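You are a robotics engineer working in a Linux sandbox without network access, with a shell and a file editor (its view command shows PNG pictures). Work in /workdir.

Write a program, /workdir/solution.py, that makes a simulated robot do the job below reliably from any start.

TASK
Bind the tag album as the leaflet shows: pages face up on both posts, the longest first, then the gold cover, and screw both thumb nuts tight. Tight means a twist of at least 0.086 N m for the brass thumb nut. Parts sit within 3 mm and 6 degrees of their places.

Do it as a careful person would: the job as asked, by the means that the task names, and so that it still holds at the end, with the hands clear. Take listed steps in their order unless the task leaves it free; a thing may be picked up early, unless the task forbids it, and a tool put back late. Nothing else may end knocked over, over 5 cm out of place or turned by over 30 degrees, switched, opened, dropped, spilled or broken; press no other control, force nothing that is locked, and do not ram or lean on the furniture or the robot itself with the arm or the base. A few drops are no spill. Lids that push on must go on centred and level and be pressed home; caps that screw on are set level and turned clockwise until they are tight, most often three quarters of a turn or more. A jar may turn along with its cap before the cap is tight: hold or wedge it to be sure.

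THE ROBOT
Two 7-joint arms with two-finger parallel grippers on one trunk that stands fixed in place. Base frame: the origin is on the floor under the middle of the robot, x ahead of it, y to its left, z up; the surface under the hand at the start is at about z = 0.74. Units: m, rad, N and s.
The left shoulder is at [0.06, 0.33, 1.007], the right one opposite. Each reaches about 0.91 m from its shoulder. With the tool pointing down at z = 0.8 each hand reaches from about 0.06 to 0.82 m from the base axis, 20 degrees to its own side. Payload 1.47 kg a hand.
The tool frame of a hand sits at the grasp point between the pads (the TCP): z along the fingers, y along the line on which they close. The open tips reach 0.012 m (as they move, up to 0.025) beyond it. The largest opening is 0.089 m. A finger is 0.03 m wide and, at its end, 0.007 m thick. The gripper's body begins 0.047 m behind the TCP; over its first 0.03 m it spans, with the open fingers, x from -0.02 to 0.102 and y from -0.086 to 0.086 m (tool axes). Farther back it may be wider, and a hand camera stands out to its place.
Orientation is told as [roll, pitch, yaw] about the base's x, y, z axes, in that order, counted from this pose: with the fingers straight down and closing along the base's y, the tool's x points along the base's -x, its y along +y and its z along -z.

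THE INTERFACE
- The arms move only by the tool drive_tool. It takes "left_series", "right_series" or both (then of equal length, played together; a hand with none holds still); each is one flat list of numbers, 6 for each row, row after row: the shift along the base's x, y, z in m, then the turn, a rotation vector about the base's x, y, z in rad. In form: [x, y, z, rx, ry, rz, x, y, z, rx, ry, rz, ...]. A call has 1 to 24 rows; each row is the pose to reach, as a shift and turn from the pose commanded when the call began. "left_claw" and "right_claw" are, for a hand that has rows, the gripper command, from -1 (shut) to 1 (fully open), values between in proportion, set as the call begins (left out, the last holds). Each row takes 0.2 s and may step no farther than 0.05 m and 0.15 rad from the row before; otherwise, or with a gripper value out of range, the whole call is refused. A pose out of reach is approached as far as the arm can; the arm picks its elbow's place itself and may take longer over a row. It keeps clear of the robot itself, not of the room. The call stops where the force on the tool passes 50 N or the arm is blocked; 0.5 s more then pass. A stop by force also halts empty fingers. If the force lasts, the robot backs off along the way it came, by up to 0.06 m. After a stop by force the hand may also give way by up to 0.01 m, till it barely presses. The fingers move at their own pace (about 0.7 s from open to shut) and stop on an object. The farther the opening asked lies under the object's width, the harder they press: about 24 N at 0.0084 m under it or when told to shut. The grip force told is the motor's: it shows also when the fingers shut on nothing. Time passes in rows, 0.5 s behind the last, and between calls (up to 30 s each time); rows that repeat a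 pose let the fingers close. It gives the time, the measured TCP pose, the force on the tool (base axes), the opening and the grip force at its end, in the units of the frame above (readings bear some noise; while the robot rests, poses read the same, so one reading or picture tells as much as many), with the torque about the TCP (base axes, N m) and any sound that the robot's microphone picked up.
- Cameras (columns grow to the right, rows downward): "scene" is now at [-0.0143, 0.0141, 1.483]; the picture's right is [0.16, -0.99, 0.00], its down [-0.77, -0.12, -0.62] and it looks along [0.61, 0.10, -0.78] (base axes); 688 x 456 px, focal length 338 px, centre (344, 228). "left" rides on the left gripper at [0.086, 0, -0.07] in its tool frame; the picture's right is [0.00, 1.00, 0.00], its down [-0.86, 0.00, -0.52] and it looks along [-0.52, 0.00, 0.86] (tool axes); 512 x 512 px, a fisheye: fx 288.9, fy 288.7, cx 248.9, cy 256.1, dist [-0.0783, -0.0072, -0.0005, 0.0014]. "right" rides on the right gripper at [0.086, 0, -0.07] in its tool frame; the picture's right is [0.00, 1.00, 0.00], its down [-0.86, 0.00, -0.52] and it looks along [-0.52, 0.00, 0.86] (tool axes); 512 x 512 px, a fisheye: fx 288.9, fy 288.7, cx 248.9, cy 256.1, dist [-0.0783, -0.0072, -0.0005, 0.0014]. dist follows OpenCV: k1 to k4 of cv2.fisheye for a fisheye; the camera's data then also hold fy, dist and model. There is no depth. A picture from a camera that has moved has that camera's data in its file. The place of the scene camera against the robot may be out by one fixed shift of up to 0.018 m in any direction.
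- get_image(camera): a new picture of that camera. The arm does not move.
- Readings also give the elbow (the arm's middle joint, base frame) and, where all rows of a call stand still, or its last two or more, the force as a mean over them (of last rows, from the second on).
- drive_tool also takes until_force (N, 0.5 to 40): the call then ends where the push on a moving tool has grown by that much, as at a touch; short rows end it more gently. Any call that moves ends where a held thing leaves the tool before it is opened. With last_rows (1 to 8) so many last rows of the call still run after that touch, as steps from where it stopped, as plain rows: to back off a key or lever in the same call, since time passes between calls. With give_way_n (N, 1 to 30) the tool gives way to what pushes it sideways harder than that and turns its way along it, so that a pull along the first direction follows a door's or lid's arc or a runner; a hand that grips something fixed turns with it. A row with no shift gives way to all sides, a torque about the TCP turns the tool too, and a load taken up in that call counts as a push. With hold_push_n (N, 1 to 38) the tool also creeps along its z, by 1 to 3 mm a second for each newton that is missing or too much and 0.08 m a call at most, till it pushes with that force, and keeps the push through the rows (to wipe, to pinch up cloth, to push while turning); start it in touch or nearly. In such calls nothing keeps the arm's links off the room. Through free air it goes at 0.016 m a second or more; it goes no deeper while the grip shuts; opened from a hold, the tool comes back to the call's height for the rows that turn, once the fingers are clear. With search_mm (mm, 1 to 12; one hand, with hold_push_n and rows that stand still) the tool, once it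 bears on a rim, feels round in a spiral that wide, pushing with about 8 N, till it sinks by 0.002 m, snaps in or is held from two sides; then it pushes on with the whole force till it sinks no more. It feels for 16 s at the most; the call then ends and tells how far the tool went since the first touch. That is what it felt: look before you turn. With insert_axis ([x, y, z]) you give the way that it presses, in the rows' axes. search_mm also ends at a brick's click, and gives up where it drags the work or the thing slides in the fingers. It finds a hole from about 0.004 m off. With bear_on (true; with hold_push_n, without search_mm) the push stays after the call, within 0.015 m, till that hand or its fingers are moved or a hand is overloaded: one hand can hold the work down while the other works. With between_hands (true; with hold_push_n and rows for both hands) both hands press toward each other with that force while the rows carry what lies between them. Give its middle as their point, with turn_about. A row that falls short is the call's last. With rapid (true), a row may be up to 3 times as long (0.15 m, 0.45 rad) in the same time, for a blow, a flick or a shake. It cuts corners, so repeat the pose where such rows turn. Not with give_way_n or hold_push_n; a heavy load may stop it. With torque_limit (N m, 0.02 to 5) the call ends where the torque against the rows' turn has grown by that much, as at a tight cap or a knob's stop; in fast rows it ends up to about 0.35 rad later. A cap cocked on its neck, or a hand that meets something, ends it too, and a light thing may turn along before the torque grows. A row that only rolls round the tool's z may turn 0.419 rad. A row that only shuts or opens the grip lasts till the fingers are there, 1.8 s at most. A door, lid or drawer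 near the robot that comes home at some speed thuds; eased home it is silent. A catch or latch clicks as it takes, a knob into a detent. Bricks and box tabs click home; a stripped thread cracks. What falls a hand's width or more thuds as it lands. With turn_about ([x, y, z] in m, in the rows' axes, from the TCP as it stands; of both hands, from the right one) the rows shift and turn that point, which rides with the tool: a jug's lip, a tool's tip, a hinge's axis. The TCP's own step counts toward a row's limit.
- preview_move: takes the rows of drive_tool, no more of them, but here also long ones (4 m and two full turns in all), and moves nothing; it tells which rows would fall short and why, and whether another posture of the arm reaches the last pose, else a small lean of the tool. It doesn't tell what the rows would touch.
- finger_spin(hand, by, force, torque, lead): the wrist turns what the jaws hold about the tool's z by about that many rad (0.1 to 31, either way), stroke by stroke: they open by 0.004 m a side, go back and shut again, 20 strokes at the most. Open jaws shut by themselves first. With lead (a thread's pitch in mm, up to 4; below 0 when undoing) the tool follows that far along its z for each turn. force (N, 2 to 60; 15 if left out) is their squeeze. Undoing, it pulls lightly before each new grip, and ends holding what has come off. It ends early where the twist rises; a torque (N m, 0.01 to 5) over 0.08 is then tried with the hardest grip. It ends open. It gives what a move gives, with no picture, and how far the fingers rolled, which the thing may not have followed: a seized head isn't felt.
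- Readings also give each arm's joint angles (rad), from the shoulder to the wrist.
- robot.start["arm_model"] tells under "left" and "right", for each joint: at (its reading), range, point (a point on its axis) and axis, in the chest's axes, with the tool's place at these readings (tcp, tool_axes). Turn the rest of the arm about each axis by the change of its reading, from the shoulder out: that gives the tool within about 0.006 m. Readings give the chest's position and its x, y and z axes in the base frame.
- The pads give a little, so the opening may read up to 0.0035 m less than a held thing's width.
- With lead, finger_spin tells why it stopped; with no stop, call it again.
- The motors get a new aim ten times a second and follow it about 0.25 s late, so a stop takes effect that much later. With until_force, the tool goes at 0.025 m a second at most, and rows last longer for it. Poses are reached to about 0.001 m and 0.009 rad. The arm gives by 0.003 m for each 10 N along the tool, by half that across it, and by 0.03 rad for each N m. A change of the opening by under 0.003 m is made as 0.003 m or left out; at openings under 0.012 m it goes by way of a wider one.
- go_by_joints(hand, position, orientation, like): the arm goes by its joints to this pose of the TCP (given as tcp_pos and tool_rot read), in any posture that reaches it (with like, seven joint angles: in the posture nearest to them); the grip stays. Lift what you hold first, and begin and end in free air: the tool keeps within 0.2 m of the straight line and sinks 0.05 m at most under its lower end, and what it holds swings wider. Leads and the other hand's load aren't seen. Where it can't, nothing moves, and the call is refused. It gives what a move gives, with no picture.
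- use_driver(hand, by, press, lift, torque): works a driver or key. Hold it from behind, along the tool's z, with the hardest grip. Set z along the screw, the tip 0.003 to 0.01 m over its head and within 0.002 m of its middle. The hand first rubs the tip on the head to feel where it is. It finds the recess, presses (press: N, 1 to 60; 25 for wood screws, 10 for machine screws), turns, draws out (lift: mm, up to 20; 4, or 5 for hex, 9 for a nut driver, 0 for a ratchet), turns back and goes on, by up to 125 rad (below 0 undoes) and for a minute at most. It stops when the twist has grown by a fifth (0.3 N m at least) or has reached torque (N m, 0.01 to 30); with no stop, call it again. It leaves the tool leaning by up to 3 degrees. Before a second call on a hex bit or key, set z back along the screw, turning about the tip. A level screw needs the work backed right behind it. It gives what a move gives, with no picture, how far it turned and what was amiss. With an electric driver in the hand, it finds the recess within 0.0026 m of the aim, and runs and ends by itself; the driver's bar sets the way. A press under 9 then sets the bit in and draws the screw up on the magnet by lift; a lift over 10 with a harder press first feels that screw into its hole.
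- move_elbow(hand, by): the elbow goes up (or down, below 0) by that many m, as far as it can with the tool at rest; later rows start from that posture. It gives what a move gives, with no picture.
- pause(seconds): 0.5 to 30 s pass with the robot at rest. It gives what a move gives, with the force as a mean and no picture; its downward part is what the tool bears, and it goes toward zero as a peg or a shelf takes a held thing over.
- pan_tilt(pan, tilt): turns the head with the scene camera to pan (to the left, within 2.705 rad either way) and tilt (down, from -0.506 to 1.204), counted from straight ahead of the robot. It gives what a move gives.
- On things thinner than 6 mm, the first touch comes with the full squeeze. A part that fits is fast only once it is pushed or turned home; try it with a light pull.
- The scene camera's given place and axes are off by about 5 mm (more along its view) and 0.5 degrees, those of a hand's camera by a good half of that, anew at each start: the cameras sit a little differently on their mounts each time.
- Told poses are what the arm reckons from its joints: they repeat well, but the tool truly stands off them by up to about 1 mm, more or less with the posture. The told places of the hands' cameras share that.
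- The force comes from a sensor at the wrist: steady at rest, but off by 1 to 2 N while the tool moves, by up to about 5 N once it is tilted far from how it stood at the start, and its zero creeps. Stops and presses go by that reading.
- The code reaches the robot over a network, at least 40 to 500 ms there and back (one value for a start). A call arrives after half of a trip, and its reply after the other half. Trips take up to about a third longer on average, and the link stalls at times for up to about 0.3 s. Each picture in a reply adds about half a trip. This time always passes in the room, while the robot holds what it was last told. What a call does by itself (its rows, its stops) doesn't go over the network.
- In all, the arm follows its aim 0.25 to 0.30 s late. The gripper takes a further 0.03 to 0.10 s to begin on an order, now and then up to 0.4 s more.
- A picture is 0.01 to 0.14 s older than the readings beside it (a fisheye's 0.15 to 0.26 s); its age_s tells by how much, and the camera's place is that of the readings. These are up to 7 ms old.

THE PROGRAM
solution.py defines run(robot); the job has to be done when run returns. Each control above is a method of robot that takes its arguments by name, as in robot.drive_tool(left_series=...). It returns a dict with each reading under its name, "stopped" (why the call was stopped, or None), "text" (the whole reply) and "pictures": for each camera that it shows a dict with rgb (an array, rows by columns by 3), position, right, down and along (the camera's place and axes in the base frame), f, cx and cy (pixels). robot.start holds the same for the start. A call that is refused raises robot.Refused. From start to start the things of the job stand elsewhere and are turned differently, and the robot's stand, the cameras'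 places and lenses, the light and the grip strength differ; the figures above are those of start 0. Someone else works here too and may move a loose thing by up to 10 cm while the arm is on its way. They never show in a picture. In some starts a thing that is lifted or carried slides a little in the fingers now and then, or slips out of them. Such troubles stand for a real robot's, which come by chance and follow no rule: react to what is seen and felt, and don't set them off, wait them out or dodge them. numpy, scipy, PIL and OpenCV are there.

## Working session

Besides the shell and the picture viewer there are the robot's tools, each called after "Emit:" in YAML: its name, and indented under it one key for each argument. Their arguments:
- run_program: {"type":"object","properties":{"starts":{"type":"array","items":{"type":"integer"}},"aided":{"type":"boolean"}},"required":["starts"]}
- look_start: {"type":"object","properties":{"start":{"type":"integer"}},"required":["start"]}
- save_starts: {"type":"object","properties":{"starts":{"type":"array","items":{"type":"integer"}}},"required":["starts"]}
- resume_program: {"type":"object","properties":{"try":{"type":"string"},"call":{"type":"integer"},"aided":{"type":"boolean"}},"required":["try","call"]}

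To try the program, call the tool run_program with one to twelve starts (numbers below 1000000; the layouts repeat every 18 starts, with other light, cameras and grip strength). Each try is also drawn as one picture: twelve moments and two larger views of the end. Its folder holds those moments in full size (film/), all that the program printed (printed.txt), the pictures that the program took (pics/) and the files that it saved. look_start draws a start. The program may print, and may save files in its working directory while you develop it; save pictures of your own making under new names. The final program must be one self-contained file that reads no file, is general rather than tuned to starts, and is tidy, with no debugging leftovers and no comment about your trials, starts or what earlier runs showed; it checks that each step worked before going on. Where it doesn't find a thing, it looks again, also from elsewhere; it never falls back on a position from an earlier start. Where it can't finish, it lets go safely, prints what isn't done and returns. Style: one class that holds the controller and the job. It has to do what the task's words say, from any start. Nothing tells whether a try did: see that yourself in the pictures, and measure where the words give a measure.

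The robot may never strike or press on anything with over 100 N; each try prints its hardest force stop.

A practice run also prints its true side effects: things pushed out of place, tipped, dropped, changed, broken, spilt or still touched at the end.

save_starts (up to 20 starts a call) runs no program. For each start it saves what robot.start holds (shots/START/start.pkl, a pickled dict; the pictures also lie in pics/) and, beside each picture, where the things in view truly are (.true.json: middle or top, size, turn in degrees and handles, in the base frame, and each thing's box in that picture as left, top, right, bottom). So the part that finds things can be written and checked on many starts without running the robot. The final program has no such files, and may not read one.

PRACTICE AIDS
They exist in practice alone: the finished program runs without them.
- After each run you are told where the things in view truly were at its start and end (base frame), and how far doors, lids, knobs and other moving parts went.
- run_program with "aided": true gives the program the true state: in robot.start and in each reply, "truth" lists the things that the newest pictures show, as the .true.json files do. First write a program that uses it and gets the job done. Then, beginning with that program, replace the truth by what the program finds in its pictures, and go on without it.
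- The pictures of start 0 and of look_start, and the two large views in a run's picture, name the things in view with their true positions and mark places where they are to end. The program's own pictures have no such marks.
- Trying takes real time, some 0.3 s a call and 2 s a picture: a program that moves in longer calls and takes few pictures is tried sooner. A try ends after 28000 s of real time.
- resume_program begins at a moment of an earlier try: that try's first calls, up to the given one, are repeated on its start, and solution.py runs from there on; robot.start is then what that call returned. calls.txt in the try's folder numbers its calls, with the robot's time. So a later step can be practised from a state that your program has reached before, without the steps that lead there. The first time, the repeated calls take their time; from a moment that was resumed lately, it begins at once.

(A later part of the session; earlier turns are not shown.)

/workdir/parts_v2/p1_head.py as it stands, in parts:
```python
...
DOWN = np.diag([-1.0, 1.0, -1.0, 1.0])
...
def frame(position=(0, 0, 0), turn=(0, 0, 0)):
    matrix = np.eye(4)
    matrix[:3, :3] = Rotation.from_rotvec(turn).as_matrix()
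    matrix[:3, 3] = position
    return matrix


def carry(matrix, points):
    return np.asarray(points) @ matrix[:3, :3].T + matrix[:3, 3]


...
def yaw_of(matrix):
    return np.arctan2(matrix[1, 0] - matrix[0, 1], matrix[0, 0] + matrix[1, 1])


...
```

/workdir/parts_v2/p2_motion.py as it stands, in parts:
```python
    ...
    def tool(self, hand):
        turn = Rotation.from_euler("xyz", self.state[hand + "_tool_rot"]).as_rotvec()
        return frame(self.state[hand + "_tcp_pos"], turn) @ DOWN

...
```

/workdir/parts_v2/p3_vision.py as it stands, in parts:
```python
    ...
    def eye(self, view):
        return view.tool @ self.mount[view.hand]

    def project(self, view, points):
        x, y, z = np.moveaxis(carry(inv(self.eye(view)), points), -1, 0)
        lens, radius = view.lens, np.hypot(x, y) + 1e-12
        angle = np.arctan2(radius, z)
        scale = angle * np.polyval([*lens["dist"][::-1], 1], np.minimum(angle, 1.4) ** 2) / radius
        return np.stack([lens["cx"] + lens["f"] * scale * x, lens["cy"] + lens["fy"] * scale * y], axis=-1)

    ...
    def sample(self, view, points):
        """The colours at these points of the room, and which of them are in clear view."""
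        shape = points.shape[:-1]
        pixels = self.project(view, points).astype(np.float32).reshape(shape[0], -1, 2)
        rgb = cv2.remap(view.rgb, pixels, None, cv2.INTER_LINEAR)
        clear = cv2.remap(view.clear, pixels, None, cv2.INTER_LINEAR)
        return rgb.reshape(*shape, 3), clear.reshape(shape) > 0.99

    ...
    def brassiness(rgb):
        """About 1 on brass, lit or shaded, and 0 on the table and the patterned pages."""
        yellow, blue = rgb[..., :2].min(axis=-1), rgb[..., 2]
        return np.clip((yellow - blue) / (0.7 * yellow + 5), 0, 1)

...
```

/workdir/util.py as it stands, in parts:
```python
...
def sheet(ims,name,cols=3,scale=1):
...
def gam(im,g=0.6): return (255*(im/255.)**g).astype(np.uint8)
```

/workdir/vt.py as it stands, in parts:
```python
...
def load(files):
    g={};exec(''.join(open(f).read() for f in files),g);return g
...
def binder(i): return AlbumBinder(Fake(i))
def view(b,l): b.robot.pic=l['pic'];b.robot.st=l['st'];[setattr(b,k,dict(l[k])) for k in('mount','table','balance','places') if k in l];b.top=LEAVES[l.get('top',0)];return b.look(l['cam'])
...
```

```bash
cd /workdir && cat parts/p4_job.py
```

```text
    # ---------------------------------------------------------------- finding things

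    def note(self, thing, views, guess=None):
        """Remembers where these pictures show the thing best; tells whether they show it."""
        fits = [fit for view in views
                for fit in (self.spot_nuts(view) if thing is NUT else self.spot_leaf(view, thing))]
        expected = [fit for fit in fits if guess is not None and apart(fit.pose, guess) < 0.02 and thing is NUT]
        if fits:
            self.places[thing.name] = max(expected or fits, key=lambda fit: fit.score).pose
        return bool(fits)

    def search(self, *things):
        """Looks over the table, from more places if need be, for those things whose place is unknown."""
        missing = [thing for thing in things if thing.name not in self.places]
        for spots in SURVEYS:
            if missing:
                self.views = [self.look_down(*spot) for spot in spots]
                missing = [thing for thing in missing if not self.note(thing, self.views)]
        require(not missing, "not found: " + ", ".join(thing.name for thing in missing))

    def look_down(self, hand, x, y):
        self.travel(hand, frame((x, y, self.table[hand] + SURVEY_HEIGHT), (0, 0, -np.pi / 2)) @ DOWN)
        return self.look(hand)

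    def close_in(self, thing, plan):
        """Follows the thing until it is seen from its planned hover; gives the plan for taking it there."""
        for _ in range(4):
            self.search(self.top, thing)
            first = plan()
            guess = self.places.pop(thing.name)
            self.travel(first.hand, first.hover, first.opening)
            view = self.look(first.hand)
            if self.note(thing, [view], guess) and apart(self.places[thing.name], guess) < 0.015:
                return plan(view)
        raise RuntimeError(f"the {thing.name} was not seen from close by")

    def bare(self, rgb):
        """Which of these colours are those of the bare table."""
        return (norm(self.tone(rgb)[..., :2], axis=-1) < 0.12) & (rgb[..., 1] > 35)

    def calibrate(self, hand, attempt):
        """Measures the place of the hand's camera and the table's height on a page nearby."""
        self.search(*LEAVES)
        leaf = sorted(LEAVES[1:], key=lambda page: norm(self.places[page.name][:3, 3] - SHOULDER[hand]))[attempt % 2]
        pose, views = level(self.places.pop(leaf.name)), []
        middle = pose @ frame((leaf.length / 2 - MARGIN, 0, 0))
        for yaw, roll, lean in ((0, 0, 0), (-1.3, -0.35, 0), (-2.6, 0, 0), (-1.3, 0, 0.4), (0, 0, -0.35), (0, 0, 0.4)):
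            aimed = middle @ frame(turn=(roll, lean, 0)) @ frame(turn=(0, 0, yaw)) @ DOWN
            self.travel(hand, aimed @ frame((-0.05, 0, -0.08)))
            views.append(self.look(hand))
        pose = self.places[leaf.name] = self.fit_mount(hand, leaf, views)
        underside = carry(pose, (leaf.length / 2 - MARGIN, 0, -THICK))[2]
        self.table[hand] = min(underside, underside - REST_TOP, key=lambda top: abs(top - self.table[hand]))

    # ---------------------------------------------------------------- pages

    def album(self, hand, height):
        """The level frame between the posts at this height over the table."""
        pose = level(self.places[self.top.name])
        return raised(pose, self.table[hand] + height - pose[2, 3])

    def stack_height(self):
        return THICK * (LEAVES.index(self.top) + 1)

    def lookout(self, hand, grip):
        """The tool's pose with the carried leaf short of the posts and, if upright, the camera over them."""
        short = 0.03 if abs(grip[0, 2]) > 0.05 else max(0.03, CAMERA_MOUNT[0, 3] - grip[0, 3])
        return self.album(hand, POST_TOP + THICK + 0.008) @ frame((short, 0, 0)) @ grip

    def find_posts(self, view):
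        """The level frame between the posts' tips."""
        guess = self.album(view.hand, self.stack_height())
        del self.places[self.top.name]
        face = level(self.track_leaf(view, self.top, guess, 0.002, 0.004))
        self.places[self.top.name] = face
        free = POST_TOP - self.stack_height()
        if self.top in (LEAVES[0], LEAVES[-1]):
            return raised(face, free)
        # A page has play on the posts, but brass stands out against it.
        profile = ((0.0026, 0.002), (0.0026, free - 0.002), (0.0017, free))
        first, second = (self.fit_round(view, face @ frame((0, side * POST_SIDE, 0)), profile, 0.0012).pose[:3, 3]
                         for side in (-1, 1))
        self.trace("posts", carry(inv(face), [first, second])[:, :2] - [(0, -POST_SIDE), (0, POST_SIDE)])
        x, y, _ = second - first
        return raised(frame((first + second) / 2, (0, 0, np.arctan2(-x, y))), free)

    def plan_leaf(self, leaf, shift, view=None):
        """A hand and its grip (the tool in the leaf's frame) that serve for both taking and threading."""
        pose = self.places[leaf.name]
        middle = frame((leaf.length / 2 - MARGIN + shift, 0, 0))
        for hand in [view.hand] if view else self.nearest_first(pose @ middle):
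            on_rest = (abs((pose @ middle)[2, 3] - self.table[hand] - REST_TOP - THICK) < 0.004
                       and apart(pose, self.places[self.top.name]) > 0.07)
            depth = THICK + (0.004 if on_rest else 0.0003)
            for lean in (0, -0.1, 0.1, -0.2, 0.2, -0.3, 0.3):
                grip = middle @ self.grip_at(WIDTH, depth, lean)
                hover = raised(level(pose) @ grip, 0.045)
                if all(self.reaches(hand, tool) for tool in (hover, self.lookout(hand, grip),
                                                             self.album(hand, POST_TOP) @ grip)):
                    return Record(hand=hand, grip=grip, hover=hover, opening=WIDTH + 0.009)
        raise RuntimeError(f"no hand reaches both the {leaf.name} and the album")

    def take(self, thing, plan, width, opening):
        target = self.places.pop(thing.name) @ plan.grip
        self.move(plan.hand, raised(target, 0.035), raised(target, 0.016))
        self.lower(plan.hand, target, 0.003)
        require(self.tool(plan.hand)[2, 3] - target[2, 3] < 0.004, f"something is in the way at the {thing.name}")
        self.grasp(plan.hand, width, opening)

    def held_leaf(self, hand, leaf, grip):
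        """A picture with the held leaf masked out, and the leaf's pose in it."""
        require(self.holding(), f"the {leaf.name} slipped out")
        view = self.look(hand)
        pose = self.track_leaf(view, leaf, view.tool @ inv(grip), 0.004, 0.08)
        self.hide(view, carry(pose, np.vstack([self.corners(leaf) - (0.001, 0, z) for z in (0, THICK)])))
        return view, pose

    def thread(self, hand, leaf, grip):
        """Lowers the held leaf until the posts are in its holes; gives the frame between their tips."""
        self.travel(hand, self.lookout(hand, grip))
        for _ in range(5):
            view, pose = self.held_leaf(hand, leaf, grip)
            self.trace("slid", pose, view.tool @ inv(grip))
            grip, tips = inv(pose) @ view.tool, self.find_posts(view)
            finger_ends = [(x, 0, self.tip_depth(WIDTH)) for x in (-FINGER_HALF_WIDTH, FINGER_HALF_WIDTH)]
            depth = max(THICK, -carry(grip, finger_ends)[:, 2].min())
            above = raised(tips, THICK + 0.004) @ grip
            self.move(hand, raised(above, 0.003), above, step=0.015)
            self.lower(hand, raised(tips, self.stack_height() - POST_TOP + depth + 0.0003) @ grip)
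            view, pose = self.held_leaf(hand, leaf, grip)
            self.trace("lowered", pose, tips)
            if pose[2, 3] - THICK < tips[2, 3] - 0.0015 and apart(pose, tips) < 0.003:
                return tips
            grip = inv(pose) @ view.tool
            self.move(hand, raised(tips, THICK + 0.008) @ grip, self.lookout(hand, grip), step=0.008)
        raise RuntimeError(f"the {leaf.name} did not go onto the posts")

    def is_bound(self, hand, leaf):
        """Whether the leaf, as last seen by this hand, lies flat and square on the stack."""
        gap = inv(self.album(hand, self.stack_height() + THICK)) @ self.places[leaf.name]
        turn = turn_of(gap)
        return norm(gap[:2, 3]) < 0.005 and abs(gap[2, 3]) < 0.0025 and norm(turn[:2]) < 0.04 and abs(turn[2]) < 0.1

    def bind(self, leaf, attempt):
        shift = (0, 0, -0.012, 0.012)[attempt % 4]
        plan = self.close_in(leaf, lambda view=None: self.plan_leaf(leaf, shift, view))
        if not self.is_bound(plan.hand, leaf):
            self.take(leaf, plan, WIDTH, WIDTH - 0.004)
            tips = self.thread(plan.hand, leaf, plan.grip)
            self.release()
            seat = raised(tips, self.stack_height() + THICK - POST_TOP)
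            self.places[leaf.name] = self.track_leaf(self.look(plan.hand), leaf, seat, 0.004, 0.05)
            self.trace("after", self.places[leaf.name], seat)
            require(self.is_bound(plan.hand, leaf), f"the {leaf.name} does not lie flat on the stack")
        self.top = leaf

    # ---------------------------------------------------------------- thumb nuts

    def nut_grip(self, lean=0.0):
        return raised(self.grip_at(2 * NUT_RADIUS, 0.004 + 0.005 * abs(lean), lean), NUT_HEIGHT / 2)

    def plan_nut(self, view=None):
        """A hand and its grip on the nut: upright with the left hand if it can be, fingers on bare table."""
        nut = self.places[NUT.name]
        feet = np.array([(x, y, 0.025) for x in (-0.015, 0, 0.015) for y in (-0.025, -0.017, 0.017, 0.025)])

        def crowding(grip):
            rgb, clear = self.sample(view, carry(nut @ grip, feet))
            return np.sum(clear & ~self.bare(rgb))

        for lean in (0, -0.15, -0.3, -0.4, 0.3, 0.6):
            for hand in [view.hand] if view else self.nearest_first(nut) if lean else HANDS:
                grips = [frame(turn=(0, 0, turn - np.pi / 2)) @ self.nut_grip(lean)
                         for turn in sorted(np.arange(-15, 16) * 0.2, key=lambda turn: abs(turn - 0.05))]
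                grips = [grip for grip in grips if self.reaches(hand, raised(nut @ grip, 0.05))]
                if grips:
                    grip = min(grips, key=crowding) if view else grips[0]
                    hovers = [raised(nut @ grip @ frame((-back, 0, 0)), 0.05) for back in (0.06, 0.03, 0)]
                    hover = next(pose for pose in hovers if self.reaches(hand, pose))
                    return Record(hand=hand, grip=grip, hover=hover, opening=0.03, direct=hand == "left" and not lean)
        raise RuntimeError("no hand reaches the thumb nut")

    def handy_spot(self, plan):
        """A free place on the table near the album, where the left hand can take the nut upright."""
        spots = []
        for view in self.views:
            ground = self.overhead(view, self.table[plan.hand])
            room = ndimage.distance_transform_edt(np.pad(ground.clear & self.bare(ground.rgb), 1))[1:-1, 1:-1]
            spots += list(ground.points[::3, ::3][room[::3, ::3] * ground.cell > 0.04])
        album = self.album(plan.hand, 0)[:3, 3]
        for spot in sorted(spots, key=lambda point: norm(point - album) + 0.5 * point[0]):
            hover = frame(spot + (0, -0.06, 0.08), (0, 0, -np.pi / 2)) @ DOWN
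            for turn in (0, -0.4, 0.4):
                home = frame(spot, (0, 0, turn)) @ plan.grip
                if self.reaches("left", hover) and self.reaches(plan.hand, raised(home, 0.05)):
                    return home
        raise RuntimeError("there is no free place for the thumb nut")

    def fetch_nut(self):
        """Gets a nut upright into the left hand, by way of a handier place if need be; gives the grip."""
        for _ in range(3):
            plan = self.close_in(NUT, self.plan_nut)
            nut, home = self.places[NUT.name], None if plan.direct else self.handy_spot(plan)
            self.take(NUT, plan, 2 * NUT_RADIUS, 0)
            if plan.direct:
                tool = self.tool("left")
                grip = inv(level(nut, yaw_of(tool @ DOWN))) @ tool
                return frame((grip[0, 3], 0, grip[2, 3])) @ DOWN
            self.load.home = home
            self.put_down()
            self.places[NUT.name] = level(home @ inv(plan.grip), 0)
        raise RuntimeError("the thumb nut did not come within reach")

    def set_nut(self, side, grip):
        """Sets the held nut on a post's tip; gives the grip as last seen."""
        self.travel("left", self.album("left", POST_TOP + 0.02) @ frame((0.035, -0.05, 0)) @ grip)
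        view = self.look("left")
        require(self.holding(), "the thumb nut slipped out")
        guess = view.tool @ inv(grip)
        nut = max((self.fit_nut(view, raised(guess, -slide)) for slide in np.arange(0, 0.009, 0.001)),
                  key=lambda fit: fit.score - 20 * apart(fit.pose, guess))
        self.trace("nut carried q%.2f s%.2f" % (nut.quality, nut.score), nut.pose, view.tool @ inv(grip))
        grip = inv(nut.pose) @ view.tool
        tip = self.find_posts(view) @ frame((0, side * POST_SIDE, 0))
        self.move("left", raised(tip, 0.02) @ grip, raised(tip, 0.003) @ grip, step=0.015)
        self.lower("left", raised(tip, -0.005) @ grip, 0.0006)
        self.trace("nut set", self.tool("left") @ inv(grip), tip)
        return grip

    def is_caught(self):
        """Whether a post keeps the held nut from following a light push to and fro."""
        rest, pushes = self.aim["left"], []
        for shift in (-0.0015, 0.0015, 0):
            self.drive("left", [rest @ frame((shift, 0, 0))] * 4)
            pushes.append(rest[:3, 0] @ self.force("left"))
        self.trace("pushes", np.array(pushes) / 1000)
        return pushes[0] - pushes[1] > 1.5

    def hold_album(self):
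        """Presses the album's pointed end to the table with the right hand; gives the force reading to keep."""
        opening = 0.018
        point = self.album("right", 2 * THICK) @ frame((LEAVES[1].length - MARGIN - 0.006, 0, 0))
        tool = point @ frame(turn=(0, 0.6, 0)) @ DOWN @ frame((FINGER_HALF_WIDTH, 0, -self.tip_depth(opening)))
        self.travel("right", raised(tool, 0.012), opening, alone=False)
        press = self.force("right") + (0, 0, 11)
        require(self.lower("right", raised(tool, -0.006)), "the right hand did not meet the album")
        self.keep_pressing(press)
        return press

    def keep_pressing(self, press):
        """Trims the right hand until it presses straight down, so that the album does not creep."""
        for _ in range(8):
            excess = self.force("right") - press
            if norm(excess) > 1.5:
                self.drive("right", [frame(GIVE * excess) @ self.aim["right"]] * 2)

    def swing(self, nut, grip, angle, lead=0.0, step=0.35, **options):
        """Turns the left hand about the nut's axis; gives the angle that it made."""
        angles = np.linspace(0.12 * np.sign(angle), angle, int(abs(angle) / step) + 2)
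        poses = [nut @ frame((0, 0, lead * turn / (2 * np.pi)), (0, 0, turn)) @ grip for turn in angles]
        self.drive("left", poses, **options)
        return angle / 2 + wrap(yaw_of(self.tool("left") @ inv(grip)) - yaw_of(nut) - angle / 2)

    def screw(self, grip, press, back):
        """Turns the nut down in strokes that begin at this angle; tells whether it twice withstood the torque."""
        axis = level(self.tool("left") @ inv(grip))
        cover = self.table["left"] + self.stack_height()
        angle, total, withstood = 0.0, 0.0, 0
        for _ in range(45):
            self.keep_pressing(press)
            turn = self.swing(axis @ frame(turn=(0, 0, angle)), grip, STROKE_END - angle, NUT_LEAD,
                              0.1 if withstood else 0.35, torque_limit=NUT_TORQUE)
            angle, total = angle + turn, total - turn
            tight = "torque" in (self.state["stopped"] or "") and total > 0.75 * NUT_TURN
            withstood = withstood + 1 if tight else 0
            self.trace("stroke", total)
            if withstood == 2 or total > 1.25 * NUT_TURN:
                break
            strain = self.force("left")
            self.set_fingers("left", 2 * NUT_RADIUS + 0.006)
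            axis[:2, 3] += GIVE * (strain - self.force("left"))[:2]
            axis[2, 3] = cover + NUT_LEAD * max(0.0, NUT_TURN - total) / (2 * np.pi)
            grip = self.nut_grip()
            angle += self.swing(axis @ frame(turn=(0, 0, angle)), grip, back - angle)
            self.set_fingers("left", 0)
            require(self.holding(), "the thumb nut fell off its post")
        # The hand springs back after a stop, so the last turn is a plain one.
        self.swing(axis @ frame(turn=(0, 0, angle)), grip, -0.25, step=0.1)
        self.trace("stroke", total + 0.25)
        return withstood == 2

    def fasten(self, side, attempt):
        grip = self.set_nut(side, self.fetch_nut())
        press = self.hold_album()
        require(self.is_caught() or self.is_caught(), "the thumb nut missed its post")
        self.load.home = None
        if not self.screw(grip, press, STROKE_START[side]):
            print("Not done: a thumb nut is on its post, but was not felt to be tight.")

    # ---------------------------------------------------------------- the job

    def let_go(self):
        if self.load and self.load.home is None:
            self.release()
        elif self.load:
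            self.put_down()

    def get_ready(self, attempt):
        for hand in HANDS if attempt % 2 else reversed(HANDS):
            self.take_posture(hand)

    def stand_clear(self, attempt):
        for hand in reversed(HANDS) if attempt % 2 else HANDS:
            self.park(hand)

    def persist(self, step):
        """Tries a step, with empty hands, until it works; tells whether it did."""
        for attempt in range(6):
            try:
                self.let_go()
                step(attempt)
                return True
            except (RuntimeError, self.robot.Refused) as trouble:
                print(f"Setback: {trouble}.")
        return False

    def run(self):
        steps = [("getting ready", self.get_ready)]
        steps += [(f"measuring the {hand} camera", partial(self.calibrate, hand)) for hand in HANDS]
        steps += [(f"binding the {leaf.name}", partial(self.bind, leaf)) for leaf in LEAVES[1:]]
        steps += [(f"screwing on the {name} thumb nut", partial(self.fasten, side))
                  for name, side in (("first", 1), ("second", -1))]
        while steps and self.persist(steps[0][1]):
            steps.pop(0)
        if steps:
            print("Not done: " + ", ".join(name for name, _ in steps) + ".")
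        if not self.persist(self.stand_clear):
            print("Not done: taking the hands clear.")


def run(robot):
    AlbumBinder(robot).run()
```

```bash
cd /workdir && cat dev_tail.py mk.sh ed.py exp.py summ.py; cat e2.py
```

```text
import pickle, traceback
class Dev(AlbumBinder):
    def __init__(s, robot):
        s.log, s.lines, s.truth = [], [], None
        super().__init__(robot)
    def say(s, text): s.lines.append('%6.1f %s' % (s.state['time'], text))
    def trace(s, tag, a=None, b=None):
        h = s.load.hand if s.load else 'left'
        if b is not None:
            d = inv(b) @ a; t = '%s mm %s deg' % (np.round(d[:3, 3]*1e3, 2), np.round(np.degrees(turn_of(d)), 1))
        elif np.ndim(a): t = str(np.round(np.ravel(a)*1e3, 2))
        else: t = str(a if isinstance(a, str) or a is None else round(a, 2))
        st = s.state
        s.say('%s %s | F%s Tz%.2f w%.4f g%.0f %s' % (tag, t, st[h+'_contact_force'], st[h+'_wrist_torque'][2], st[h+'_width'], st[h+'_grasp_force'], (st['stopped'] or '')[:60]))
    def drive(s, hand, poses, opening=None, **o):
        r = super().drive(hand, poses, opening, **o)
        g = inv(poses[-1]) @ s.tool(hand)
        if (r and 'torque_limit' not in o) or (not r and norm(g[:3, 3]) > .002 and s.state[hand+'_contact_force'][2] < 3):
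            s.say('   drive %s gap %s %s F%s %s' % (hand, np.round(g[:3, 3]*1e3, 1), o, s.state[hand+'_contact_force'], r))
        return r
    def look(s, hand):
        v = super().look(hand)
        tag = '/'.join(f.name for f in traceback.extract_stack()[-3:-1])
        s.log.append(dict(tag=tag, cam=hand, pic=dict(v.lens), st={k: x for k, x in s.state.items() if k != 'pictures'}, mount=dict(s.mount), table=dict(s.table), balance=dict(s.balance), top=LEAVES.index(s.top), places=dict(s.places)))
        return v
    def note(s, thing, *a):
        r = super().note(thing, *a); P = s.places.get(thing.name)
        s.say('#%d note %s %s' % (len(s.log)-1, thing.name, r and (np.round(P[:3, 3], 4), np.round(np.degrees([yaw_of(P), np.arccos(P[2, 2])]), 1))))
        return r
    def calibrate(s, hand, n):
        super().calibrate(hand, n); s.trace('mount %s table %.4f' % (hand, s.table[hand]), s.mount[hand], CAMERA_MOUNT)
    def take(s, thing, plan, *a):
        s.say('take %s %s lean %.2f' % (thing.name, plan.hand, np.arccos(-plan.grip[2, 2]))); super().take(thing, plan, *a); s.trace('took')
    def persist(s, step):
        def wrapped(n):
            try: return step(n)
            except (RuntimeError, s.robot.Refused) as e: s.say('#%d SETBACK %s' % (len(s.log)-1, e)); raise
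        return super().persist(wrapped)
def run(robot):
    d = Dev(robot)
    try: d.run()
    finally:
        pickle.dump(d.log, open('log.pkl', 'wb')); open('trace.txt', 'w').write('\n'.join(d.lines)+'\n')
#!/bin/sh
cat parts/p*.py dev_tail.py > solution.py && python3 -m py_compile solution.py && wc -l solution.py
P1,P2,P3,P4=['parts/'+n for n in('p1_head.py','p2_motion.py','p3_vision.py','p4_job.py')]
def sub(f,a,b):
    s=open(f).read();assert s.count(a)==1,(a,s.count(a));open(f,'w').write(s.replace(a,b))
def between(f,a,b,new):
    s=open(f).read();assert s.count(a)==1,(a,s.count(a));i=s.index(a);j=s.index(b,i);open(f,'w').write(s[:i]+new+s[j:])
"""usage: exp.py run_folder log_index body.py  -> solution.py resuming with the binder's state of that look"""
import sys,pickle,glob
L=pickle.load(open(sys.argv[1]+'/log.pkl','rb'));l=L[int(sys.argv[2])];print(l['tag'],l['st']['time'])
st={k:{a:(b.tolist() if hasattr(b,'tolist') else b) for a,b in l[k].items()} for k in('mount','table','balance','places')}
src=''.join(open(f).read() for f in sorted(glob.glob('parts/p*.py'))+['dev_tail.py'])
src+=f'''
ST={st!r}
def run(robot):
    s=Dev(robot)
    for k,v in ST.items(): setattr(s,k,{{a:(np.array(b,np.float32 if k=='balance' else float) if isinstance(b,list) else b) for a,b in v.items()}})
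    s.top=LEAVES[{l['top']}]
    try: body(s)
    finally:
        pickle.dump(s.log, open('log.pkl', 'wb')); open('trace.txt', 'w').write('\\n'.join(s.lines)+'\\n')
def tru(s,cam,*keys):
    r=s.robot.get_image(camera=cam);T=r['truth'];T=T['things'] if isinstance(T,dict) else T
    s.say('   truth '+' | '.join('%s %s %s'%(t['name'][:10],t['centre'],t.get('yaw')) for t in T if any(k in t['name'] for k in keys)));return T
'''+open(sys.argv[3]).read()
open('solution.py','w').write(src);compile(src,'s','exec')
import sys,glob,re
for r in sorted(glob.glob(f'runs/{sys.argv[1]}_*'),key=lambda r:int(r.split('start')[1])):
    try:L=open(r+'/trace.txt').read().splitlines()
    except: print(r,'no trace');continue
    out=[];n=0
    for i,l in enumerate(L):
        b=l[7:].split(' | ')[0]
        if b.startswith('take'): out.append('| '+b.split()[1]+':'+b.split()[3][0]+('' if b.endswith('0.00') else b[-5:]))
        elif b.startswith('lowered'): out.append('%.0f'%float(re.findall(r'-?\d+\.\d*',b)[2]))
        elif b.startswith('slid'):
            v=[abs(float(x)) for x in re.findall(r'-?\d+\.\d*(?:e[-+]\d+)?',b)]
            if max(v[:3])>1.5 or max(v[3:])>2: out.append('<'+re.sub(' +',' ',b)+'>')
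        elif b.startswith('nut carried'):
            v=[float(x) for x in re.findall(r'-?\d+\.\d*',b)];out.append('c(q%.2f s%.2f %.1f %.1f)'%tuple(v[:4]))
        elif b.startswith('nut set'): out.append('set%.1f'%float(re.findall(r'-?\d+\.\d*',b)[2]))
        elif b.startswith('pushes'): v=[float(x) for x in re.findall(r'-?\d+\.\d*',b)];out.append('p%.1f'%(v[0]-v[1]))
        elif b.startswith('stroke') and ('stopped' in l or i+1==len(L) or not('stroke' in L[i+1] or 'trim' in L[i+1])): out.append(b[7:]+re.search(r'Tz\S+',l)[0]+re.search(r' g\d+',l)[0][1:]+('!' if 'stopped' in l else ''))
        elif 'SETBACK' in b: out.append('\n    **'+l[:7].strip()+' '+b[:110]+'**')
        elif 'note' in b and b.endswith('False'): out.append('[%s lost]'%' '.join(b.split()[0:3:2]))
    print(r[5:],'t=%s'%L[-1][:7].strip(),' '.join(out))
def body(s):
    s.load=Record(hand='left',width=.018,home=None)
    A=s.album('left',0);R=A[:3,:3].T
    grip=frame((0,0,NUT_HEIGHT/2))@s.grip_at(.018,.004)
    nut=level(s.tool('left')@inv(grip))
    def F(tag):
        s.state=st=s.robot.pause(seconds=.5)
        s.say('%s L %s F%s Tz%.3f | R %s F%s q7 %.2f'%(tag,np.round(carry(inv(A),s.tool('left')[:3,3])*1e3,1),np.round(R@st['left_contact_force'],1),st['left_wrist_torque'][2],np.round(carry(inv(A),s.tool('right')[:3,3])*1e3,1),np.round(R@st['right_contact_force'],1),st['left_joint angles'][6]))
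    F('set');tru(s,'left','back')
    s.set_fingers('left',.024);F('open')
    point = s.album("right", 2 * THICK) @ frame((LEAVES[1].length - MARGIN - 0.006, 0, 0))
    tool = point @ frame(turn=(0, 0.6, 0)) @ DOWN @ frame((FINGER_HALF_WIDTH, 0, -s.tip_depth(.018)))
    s.travel("right", raised(tool, 0.012), .018, alone=False);F('hover')
    s.lower("right", raised(tool, -0.004));F('touch')
    s.drive("right", [s.aim["right"]] * 6, hold_push_n=10, bear_on=True, insert_axis=[0, 0, -1]);F('bear');tru(s,'left','back')
    print(s.state['text'][-700:])
    for a in (-.6,-1.2,-1.7,-1,-.3,.3,.8,1.24,.6,0):
        s.move('left',nut@frame(turn=(0,0,a))@grip);F('a %.2f'%a)
        if a in(-1.7,1.24,0): s.robot.get_image(camera='scene');s.robot.get_image(camera='right')
    tru(s,'left','back')
```

```bash
cd /workdir && ls && ls runs | tail -15 && tail -40 runs/014_start122/trace.txt | cut -c1-220 && cat runs/014_start122/printed.txt | tail -20 && cat vt.py util.py
```

```text
__pycache__
ba_test.py
base_dev.py
col.py
dev_tail.py
e1.py
e2.py
ed.py
exp.py
mk.sh
my
o0
parts
parts_v1
parts_v2
pics
runs
shots
solution.py
start0
summ.py
t1.py
t10.py
t11.py
t12.py
t13.py
t14.py
t15.py
t2.py
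t3.py
t4.py
t5.py
t6.py
t7.py
t8.py
t9.py
util.py
vt.py
013_start112
013_start113
013_start114
014_start114
014_start115
014_start116
014_start117
014_start118
014_start119
014_start121
014_start122
014_start123
014_start124
014_start125
014_start126
 380.4 stroke 12.92 | F[0.6, 0.5, 0.0] Tz0.00 w0.0180 g27 
 387.4 stroke 15.08 | F[0.5, -0.5, -0.2] Tz-0.01 w0.0176 g27 
 394.5 stroke 17.23 | F[-0.5, 0.6, 1.5] Tz-0.01 w0.0180 g27 
 401.6 stroke 19.39 | F[0.3, 0.3, 0.0] Tz0.02 w0.0176 g27 
 408.7 stroke 21.55 | F[1.0, 2.0, -0.2] Tz-0.01 w0.0180 g26 
 415.9 stroke 23.7 | F[1.1, 0.1, 2.4] Tz-0.01 w0.0176 g27 
 423.5 stroke 25.85 | F[0.6, -0.6, 0.0] Tz-0.01 w0.0180 g27 
 430.5 stroke 28.01 | F[0.5, 0.0, -0.1] Tz-0.01 w0.0176 g27 
 438.1 stroke 30.16 | F[0.5, 0.1, -0.2] Tz0.02 w0.0180 g27 
 445.1 stroke 32.32 | F[-1.5, 0.9, -0.4] Tz-0.01 w0.0176 g27 
 452.3 stroke 33.78 | F[-0.2, -0.7, -0.1] Tz-0.03 w0.0180 g27 stopped in row 7 (left hand): the torque grew by the amount 
 466.5 stroke 33.97 | F[0.0, 0.7, -0.3] Tz-0.09 w0.0176 g27 stopped in row 3 (left hand): the torque grew by the amount 
 468.0 stroke 34.22 | F[1.1, 0.3, 0.0] Tz0.19 w0.0176 g26 
 488.7 #46 note thumb nut (array([ 0.6701, -0.0155,  0.7396]), array([0., 0.]))
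 494.2 #47 note thumb nut (array([ 0.67  , -0.0159,  0.7396]), array([0., 0.]))
 494.2 take thumb nut left lean 0.00
 498.9 took None | F[0.1, 0.4, -0.3] Tz0.00 w0.0176 g27 
 500.4    drive left gap [-1.2 59.2  3.2] {} F[0.3, 0.5, -0.7] stopped in row 5 (left hand): the held thing left the tool; the commanded pose is now the measured one
 500.4 #47 SETBACK the left arm was stopped: stopped in row 5 (left hand): the held thing left the tool; the commanded pose is now the measured one
 522.0 #50 note thumb nut (array([ 0.7281, -0.0229,  0.7396]), array([0., 0.]))
 531.5 #51 note thumb nut (array([ 0.7094, -0.1065,  0.7391]), array([0., 0.]))
 536.2 #52 note thumb nut (array([ 0.7087, -0.1049,  0.7391]), array([0., 0.]))
 536.2 take thumb nut right lean 0.00
 541.4 #52 SETBACK the grasp missed
 558.9 #55 note thumb nut (array([ 0.7115, -0.1058,  0.7396]), array([0., 0.]))
 567.6 #56 note thumb nut (array([ 0.7096, -0.1052,  0.7391]), array([0., 0.]))
 567.6 take thumb nut right lean 0.00
 572.6 #56 SETBACK the grasp missed
 590.3 #59 note thumb nut (array([ 0.7124, -0.106 ,  0.7396]), array([0., 0.]))
 598.9 #60 note thumb nut (array([ 0.7103, -0.105 ,  0.7391]), array([0., 0.]))
 598.9 take thumb nut right lean 0.00
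 603.9 #60 SETBACK the grasp missed
 621.7 #63 note thumb nut (array([ 0.7126, -0.106 ,  0.7396]), array([0., 0.]))
 630.5 #64 note thumb nut (array([ 0.7112, -0.1045,  0.7391]), array([0., 0.]))
 630.5 take thumb nut right lean 0.00
 635.5 #64 SETBACK the grasp missed
 653.1 #67 note thumb nut (array([ 0.7135, -0.1057,  0.7396]), array([0., 0.]))
 661.8 #68 note thumb nut (array([ 0.7116, -0.1049,  0.7391]), array([0., 0.]))
 661.8 take thumb nut right lean 0.00
 667.0 #68 SETBACK the grasp missed
Setback: the left arm was stopped: stopped in row 5 (left hand): the held thing left the tool; the commanded pose is now the measured one.
Setback: the grasp missed.
Setback: the grasp missed.
Setback: the grasp missed.
Setback: the grasp missed.
Setback: the grasp missed.
Not done: screwing on the second thumb nut.
from util import *
import glob,time,sys
np.set_printoptions(precision=2,suppress=True,linewidth=200)
def load(files):
    g={};exec(''.join(open(f).read() for f in files),g);return g
G=load(sorted(glob.glob('parts/p*.py')));globals().update({k:v for k,v in G.items() if not k.startswith('__')})
class Fake:
    def __init__(s,i): s.start=start(i%18)
    def pause(s,seconds): return s.st
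    def get_image(s,camera): return {'pictures':{camera:s.pic}}
def binder(i): return AlbumBinder(Fake(i))
def view(b,l): b.robot.pic=l['pic'];b.robot.st=l['st'];[setattr(b,k,dict(l[k])) for k in('mount','table','balance','places') if k in l];b.top=LEAVES[l.get('top',0)];return b.look(l['cam'])
KEY=['album back','red album','green album','white album','blue album','pink album','gold album']
def tpose(T,k):
    t=[t for t in T if KEY[k] in t['name']][0]
    z=t['centre'][2]+.0012 if k else .7425
    if k and abs(z-.7582)<.0005:z=.7584
    return frame((*t['centre'][:2],z),(0,0,np.radians(t['yaw'])))@frame((MARGIN-LEAVES[k].length/2,0,0))
def err(P,Q,k):
    m=frame((LEAVES[k].length/2-MARGIN,0,0));d=inv(Q@m)@P@m;return np.r_[d[:3,3]*1e3,np.degrees(turn_of(d))]
def draw(b,v,fits,sc=2):
    im=cv2.resize(gam(np.clip(v.rgb,0,255),.75),None,fx=sc,fy=sc,interpolation=cv2.INTER_CUBIC)
    for leaf,f in fits:
        if f is None: continue
        a=np.linspace(0,6.28,16);H=np.vstack([np.c_[.003*np.cos(a),s*.017+.003*np.sin(a),0*a] for s in(-1,1)])
        for p in b.project(v,carry(f.pose,np.vstack([b.leaf_shape(leaf).rim.reshape(-1,3)[::2],H]))): cv2.circle(im,tuple(int(round(x)) for x in (p+.5)*sc-.5),0,(0,255,255),-1)
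        for p,m in zip(f.edges.pixels.mean(1),b.misfit(f.edges,f.pose)): cv2.circle(im,tuple(int(round(x)) for x in (p+.5)*sc-.5),2,(0,255,0) if abs(m)<1 else (255,0,255),-1)
    return im
import json,pickle,numpy as np
def truth(i):
    out={}
    for c in ['scene','left','right']:
        for t in json.load(open(f'shots/{i}/pics/000_{c}.true.json'))['things']:
            out[(t['name'],tuple(t['centre']))]=t
    return list(out.values())
def start(i): return pickle.load(open(f'shots/{i}/start.pkl','rb'))
import cv2
def sheet(ims,name,cols=3,scale=1):
    ims=[cv2.resize(i,None,fx=scale,fy=scale,interpolation=cv2.INTER_CUBIC if scale>1 else cv2.INTER_AREA) if scale!=1 else i for i in ims]
    H=max(i.shape[0] for i in ims);W=max(i.shape[1] for i in ims)
    rows=(len(ims)+cols-1)//cols
    o=np.zeros((rows*H,cols*W,3),np.uint8)
    for k,i in enumerate(ims):
        if i.ndim==2:i=np.dstack([i]*3)
        o[k//cols*H:k//cols*H+i.shape[0],k%cols*W:k%cols*W+i.shape[1]]=np.clip(i,0,255)
    cv2.imwrite(f'my/{name}.png',o[...,::-1])
def project(pic,P):
    R=np.array([pic['right'],pic['down'],pic['along']]);q=(P-np.array(pic['position']))@R.T
    if 'dist' not in pic:
        return np.stack([pic['cx']+pic['f']*q[...,0]/q[...,2],pic['cy']+pic['f']*q[...,1]/q[...,2]],-1)
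    r=np.hypot(q[...,0],q[...,1])+1e-12;t=np.arctan2(r,q[...,2]);k=pic['dist']
    td=t*(1+k[0]*t**2+k[1]*t**4+k[2]*t**6+k[3]*t**8)
    return np.stack([pic['cx']+pic['f']*td*q[...,0]/r,pic['cy']+pic['fy']*td*q[...,1]/r],-1)
def ortho(pic,c,yaw,hx,hy,res):
    u=np.arange(-hx,hx,res);v=np.arange(hy,-hy,-res);U,V=np.meshgrid(u,v)
    P=np.stack([c[0]+U*np.cos(yaw)-V*np.sin(yaw),c[1]+U*np.sin(yaw)+V*np.cos(yaw),0*U+c[2]],-1)
    m=project(pic,P).astype(np.float32)
    return cv2.remap(pic['rgb'],m[...,0],m[...,1],cv2.INTER_CUBIC)
def gam(im,g=0.6): return (255*(im/255.)**g).astype(np.uint8)
```

```bash
cd /workdir && export OMP_NUM_THREADS=1 OPENBLAS_NUM_THREADS=1 && cat > t16.py <<'E'
from vt import *
L=pickle.load(open('runs/014_start122/log.pkl','rb'));b=binder(122);ims=[]
for i,c in ((47,(0.67,-0.0159)),(52,(0.7087,-0.1049)),(56,(.7096,-.1052)),(68,(.7116,-.1049)),(51,(.7094,-.1065)),(50,(.728,-.023))):
    v=view(b,L[i]);p=b.project(v,np.array([[*c,.747]]))[0].astype(int);print(i,L[i]['tag'],p,v.tool[:3,3],np.degrees(yaw_of(v.tool@DOWN)))
    im=v.lens['rgb'][max(0,p[1]-40):p[1]+40,max(0,p[0]-40):p[0]+40]
    ims.append(cv2.resize(gam(im,.8),None,fx=5,fy=5,interpolation=cv2.INTER_CUBIC))
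sheet(ims,'side',3)
E
python3 t16.py; python3 - <<'E'
import json
for t in json.load(open('/workdir/shots/0/pics/000_scene.true.json'))['things']: print(t)
E
```

```text
47 fetch_nut/close_in [246 258] [ 0.67 -0.02  0.82] -90.0115550234169
52 fetch_nut/close_in [247 150] [ 0.71 -0.17  0.82] -89.78248649699998
56 fetch_nut/close_in [245 150] [ 0.71 -0.17  0.82] -89.7249615339869
68 fetch_nut/close_in [243 150] [ 0.71 -0.17  0.82] -89.89707805602613
51 fetch_nut/close_in [117 262] [ 0.72 -0.02  0.82] -21.326945765056536
50 search/look_down [366 341] [0.55 0.2  0.94] -90.01166961505231
{'name': 'album back', 'centre': [0.605, 0.097, 0.751], 'size': [0.152, 0.056, 0.023], 'yaw': -59.0, 'tilt': 0, 'foot_top_z': [0.74, 0.763], 'box': [323, 199, 377, 227]}
{'name': 'red album page', 'centre': [0.541, -0.122, 0.757], 'size': [0.141, 0.056, 0.002], 'yaw': -98.0, 'tilt': 0, 'foot_top_z': [0.756, 0.758], 'box': [401, 223, 457, 251]}
{'name': 'green album page', 'centre': [0.719, 0.261, 0.757], 'size': [0.13, 0.056, 0.002], 'yaw': -88.0, 'tilt': 0, 'foot_top_z': [0.756, 0.758], 'box': [281, 166, 325, 183]}
{'name': 'white album page', 'centre': [0.547, 0.254, 0.757], 'size': [0.119, 0.056, 0.002], 'yaw': -88.0, 'tilt': 0, 'foot_top_z': [0.756, 0.758], 'box': [268, 207, 314, 227]}
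{'name': 'blue album page', 'centre': [0.712, -0.145, 0.757], 'size': [0.108, 0.056, 0.002], 'yaw': -98.0, 'tilt': 0, 'foot_top_z': [0.756, 0.758], 'box': [418, 182, 456, 202]}
{'name': 'pink album page', 'centre': [0.633, 0.257, 0.757], 'size': [0.097, 0.056, 0.002], 'yaw': -88.0, 'tilt': 0, 'foot_top_z': [0.756, 0.758], 'box': [279, 186, 315, 203]}
{'name': 'gold album cover', 'centre': [0.626, -0.133, 0.757], 'size': [0.086, 0.056, 0.002], 'yaw': -98.0, 'tilt': 0, 'foot_top_z': [0.756, 0.758], 'box': [416, 203, 450, 224]}
{'name': 'brass thumb nut', 'centre': [0.39, 0.074, 0.747], 'size': [0.018, 0.018, 0.014], 'yaw': 51.0, 'tilt': 0, 'foot_top_z': [0.74, 0.754], 'box': [343, 274, 351, 282]}
{'name': 'brass thumb nut', 'centre': [0.642, -0.026, 0.747], 'size': [0.018, 0.018, 0.014], 'yaw': 168.0, 'tilt': 0, 'foot_top_z': [0.74, 0.754], 'box': [391, 203, 398, 211]}
{'name': 'page rest', 'centre': [0.633, 0.257, 0.748], 'size': [0.068, 0.25, 0.016], 'yaw': -88.0, 'tilt': 0, 'foot_top_z': [0.74, 0.756], 'box': [277, 166, 315, 233]}
{'name': 'white joy topper', 'centre': [0.555, -0.29, 0.765], 'size': [0.049, 0.052, 0.005], 'yaw': -90.0, 'tilt': 0, 'foot_top_z': [0.762, 0.767], 'box': [486, 232, 504, 248]}
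{'name': 'page rest', 'centre': [0.626, -0.133, 0.748], 'size': [0.068, 0.25, 0.016], 'yaw': -98.0, 'tilt': 0, 'foot_top_z': [0.74, 0.756], 'box': [413, 197, 447, 255]}
{'name': 'rainbow trimmings board', 'centre': [0.64, -0.29, 0.751], 'size': [0.13, 0.26, 0.022], 'yaw': -90.0, 'tilt': 0, 'foot_top_z': [0.74, 0.762], 'box': [463, 190, 521, 263]}
{'name': 'silver jewel', 'centre': [0.63, -0.33, 0.765], 'size': [0.012, 0.012, 0.006], 'yaw': -90.0, 'tilt': 0, 'foot_top_z': [0.762, 0.769]}
{'name': 'thick rainbow tag', 'centre': [0.705, -0.257, 0.763], 'size': [0.058, 0.106, 0.002], 'yaw': -90.0, 'tilt': 0, 'foot_top_z': [0.762, 0.764], 'box': [466, 192, 489, 213]}
{'name': 'berry sprig', 'centre': [0.685, -0.33, 0.765], 'size': [0.035, 0.015, 0.005], 'yaw': -90.0, 'tilt': 0, 'foot_top_z': [0.762, 0.767], 'box': [498, 203, 511, 208]}
```

View /workdir/my/side.png

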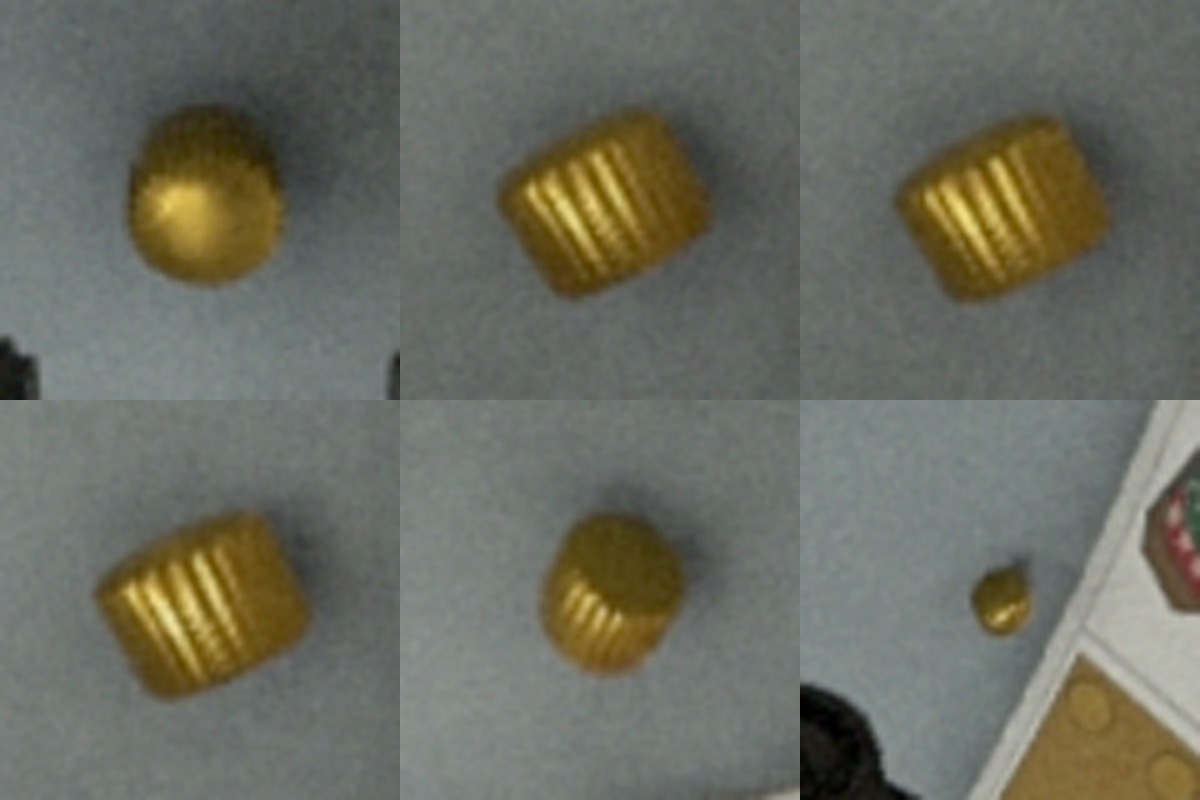

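```bash
cd /workdir && export OMP_NUM_THREADS=1 OPENBLAS_NUM_THREADS=1 && cat > t17.py <<'E'
from vt import *
from scipy.optimize import minimize
L=pickle.load(open('runs/014_start122/log.pkl','rb'));b=binder(122)
ang=np.linspace(0,2*np.pi,48,endpoint=False);ring=np.c_[np.cos(ang),np.sin(ang)]
def contour(v,c):
    br=b.brassiness(v.rgb);p=b.project(v,np.array([c]))[0];r=np.arange(0,40,.25)
    px=(p+r[None,:,None]*ring[:,None]).astype(np.float32);s=cv2.remap(br,px,None,cv2.INTER_LINEAR)
    k=np.argmax(s<.5,axis=1);return p+r[k][:,None]*ring
def sd(v,pose,prof,pts):
    body=np.array([(*(R*q),h) for q in ring for R,h in prof]);P=b.project(v,carry(pose,body))
    a=np.linspace(0,2*np.pi,360,endpoint=False);n=np.c_[np.cos(a),np.sin(a)]
    return (pts@n.T-(P@n.T).max(0)).max(1)
def prof(R,h,r2,h2,h3): return ((R,0),(R,h),(r2,h2),(r2/2,(h2+3*h3)/4),(0,h3))
data=[]
for i,c,ly in ((47,(0.67,-0.0159),0),(52,(0.7087,-0.1049),1),(56,(.7096,-.1052),1),(60,(.7103,-.105),1),(64,(.7112,-.1045),1),(68,(.7116,-.1049),1),(51,(.7094,-.1065),1)):
    v=view(b,L[i]);v.mount=dict(b.mount);data.append((v,c,ly,contour(v,(*c,.748)),b.table[v.hand]))
def pose(c,ly,t,x): 
    P=frame((c[0]+x[0]*1e-3,c[1]+x[1]*1e-3,t),(0,0,x[2]))
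    return P@frame((-.007,0,.009),(0,np.pi/2,0)) if ly else P
def res(x):
    o=[]
    for k,(v,c,ly,pts,t) in enumerate(data):
        b.mount=v.mount;o.append(sd(v,pose(c,ly,t,x[4+3*k:7+3*k]),prof(x[0]*1e-3,x[1]*1e-3,.006,x[2]*1e-3,x[3]*1e-3),pts))
    return np.concatenate(o)
for y in (2.05,2.05+np.pi,1.1,1.1+np.pi):
    r=least_squares(res,np.r_[8.3,11.5,13,14,np.tile([0,0,y],len(data))],diff_step=None,loss='soft_l1',f_scale=.5)
    print(y,r.cost,r.x[:4],r.x[4:].reshape(-1,3)[:,2],np.sqrt((r.fun.reshape(len(data),-1)**2).mean(1)))
E
python3 t17.py; grep -n -i "nut" runs/014_start122/*.txt | grep -v trace | head; ls runs/014_start122
```

```text
2.05 28.77772937740622 [ 8.79 10.7  13.   13.4 ] [2.53 2.07 2.06 2.05 2.05 2.04 2.13] [0.61 0.42 0.41 0.47 0.5  0.49 0.6 ]
5.191592653589793 36.52286892697566 [ 8.79 10.9  13.31 12.32] [5.   5.19 5.23 5.2  5.18 5.17 5.21] [0.66 0.55 0.54 0.53 0.58 0.56 0.65]
1.1 56.76001318473163 [ 7.57 13.69 16.11 16.98] [2.03 0.53 0.54 0.52 0.51 0.5  0.52] [1.19 0.51 0.48 0.47 0.46 0.48 1.83]
4.241592653589793 179.78351085686683 [ 8.5  11.08 10.1  17.66] [4.63 4.42 4.14 4.15 4.4  4.   4.18] [0.52 2.29 2.08 2.11 2.26 2.11 1.31]
runs/014_start122/printed.txt:7:Not done: screwing on the second thumb nut.
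calls.txt
film
film.png
log.pkl
pics
printed.txt
solution.py
trace.txt
```

```bash
cd /workdir && export OMP_NUM_THREADS=1 OPENBLAS_NUM_THREADS=1 && cat >> t17.py <<'E'
r=least_squares(res,np.r_[8.3,11.5,13,14,np.tile([0,0,2.05],len(data))],loss='soft_l1',f_scale=.5);x=r.x;ims=[];acc=[]
for k,(v,c,ly,pts,t) in enumerate(data[:6]):
    if not ly: continue
    b.mount=v.mount;P=pose(c,ly,t,x[4+3*k:7+3*k]);print(carry(inv(P),b.eye(v)[:3,3])*1e3)
    Z,Y=np.mgrid[.02:-.006:520j,-.013:.013:520j];rgb,_=b.sample(v,carry(P,np.dstack([0*Y,Y,Z])));acc.append(rgb)
m=np.mean(acc,0);ims=[gam(np.clip(m,0,255),.8),(b.brassiness(m)*255).astype(np.uint8)[...,None].repeat(3,2)]
for im in ims:
    for z in (0,.014): im[int((.02-z)*2e4),::4]=(255,0,0)
    for y in (-.009,.009): im[::4,int((.013+y)*2e4)]=(255,0,0)
sheet(ims,'side',2)
E
python3 t17.py | tail -5; grep -n "" runs/014_start122/calls.txt | awk -F'[ :]+' '{print}' | grep -E " (49[89]|50[0-9]|53[0-9])\.[0-9]" | cut -c1-120
```

```text
[-139.41  -11.85   26.62]
[-139.01  -13.13   27.59]
[-139.92  -13.77   26.82]
[-139.85  -12.82   26.23]
[-139.55  -12.93   26.8 ]
279:279 498.9 s drive_tool
280:280 500.4 s drive_tool
281:281 501.9 s drive_tool
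282:282 502.7 s drive_tool
283:283 506.6 s drive_tool
284:284 509.5 s drive_tool
295:295 530.4 s drive_tool
296:296 531.5 s pause
297:297 531.7 s get_image
298:298 535.1 s drive_tool
299:299 536.2 s pause
300:300 536.4 s get_image
301:301 538.2 s drive_tool
```

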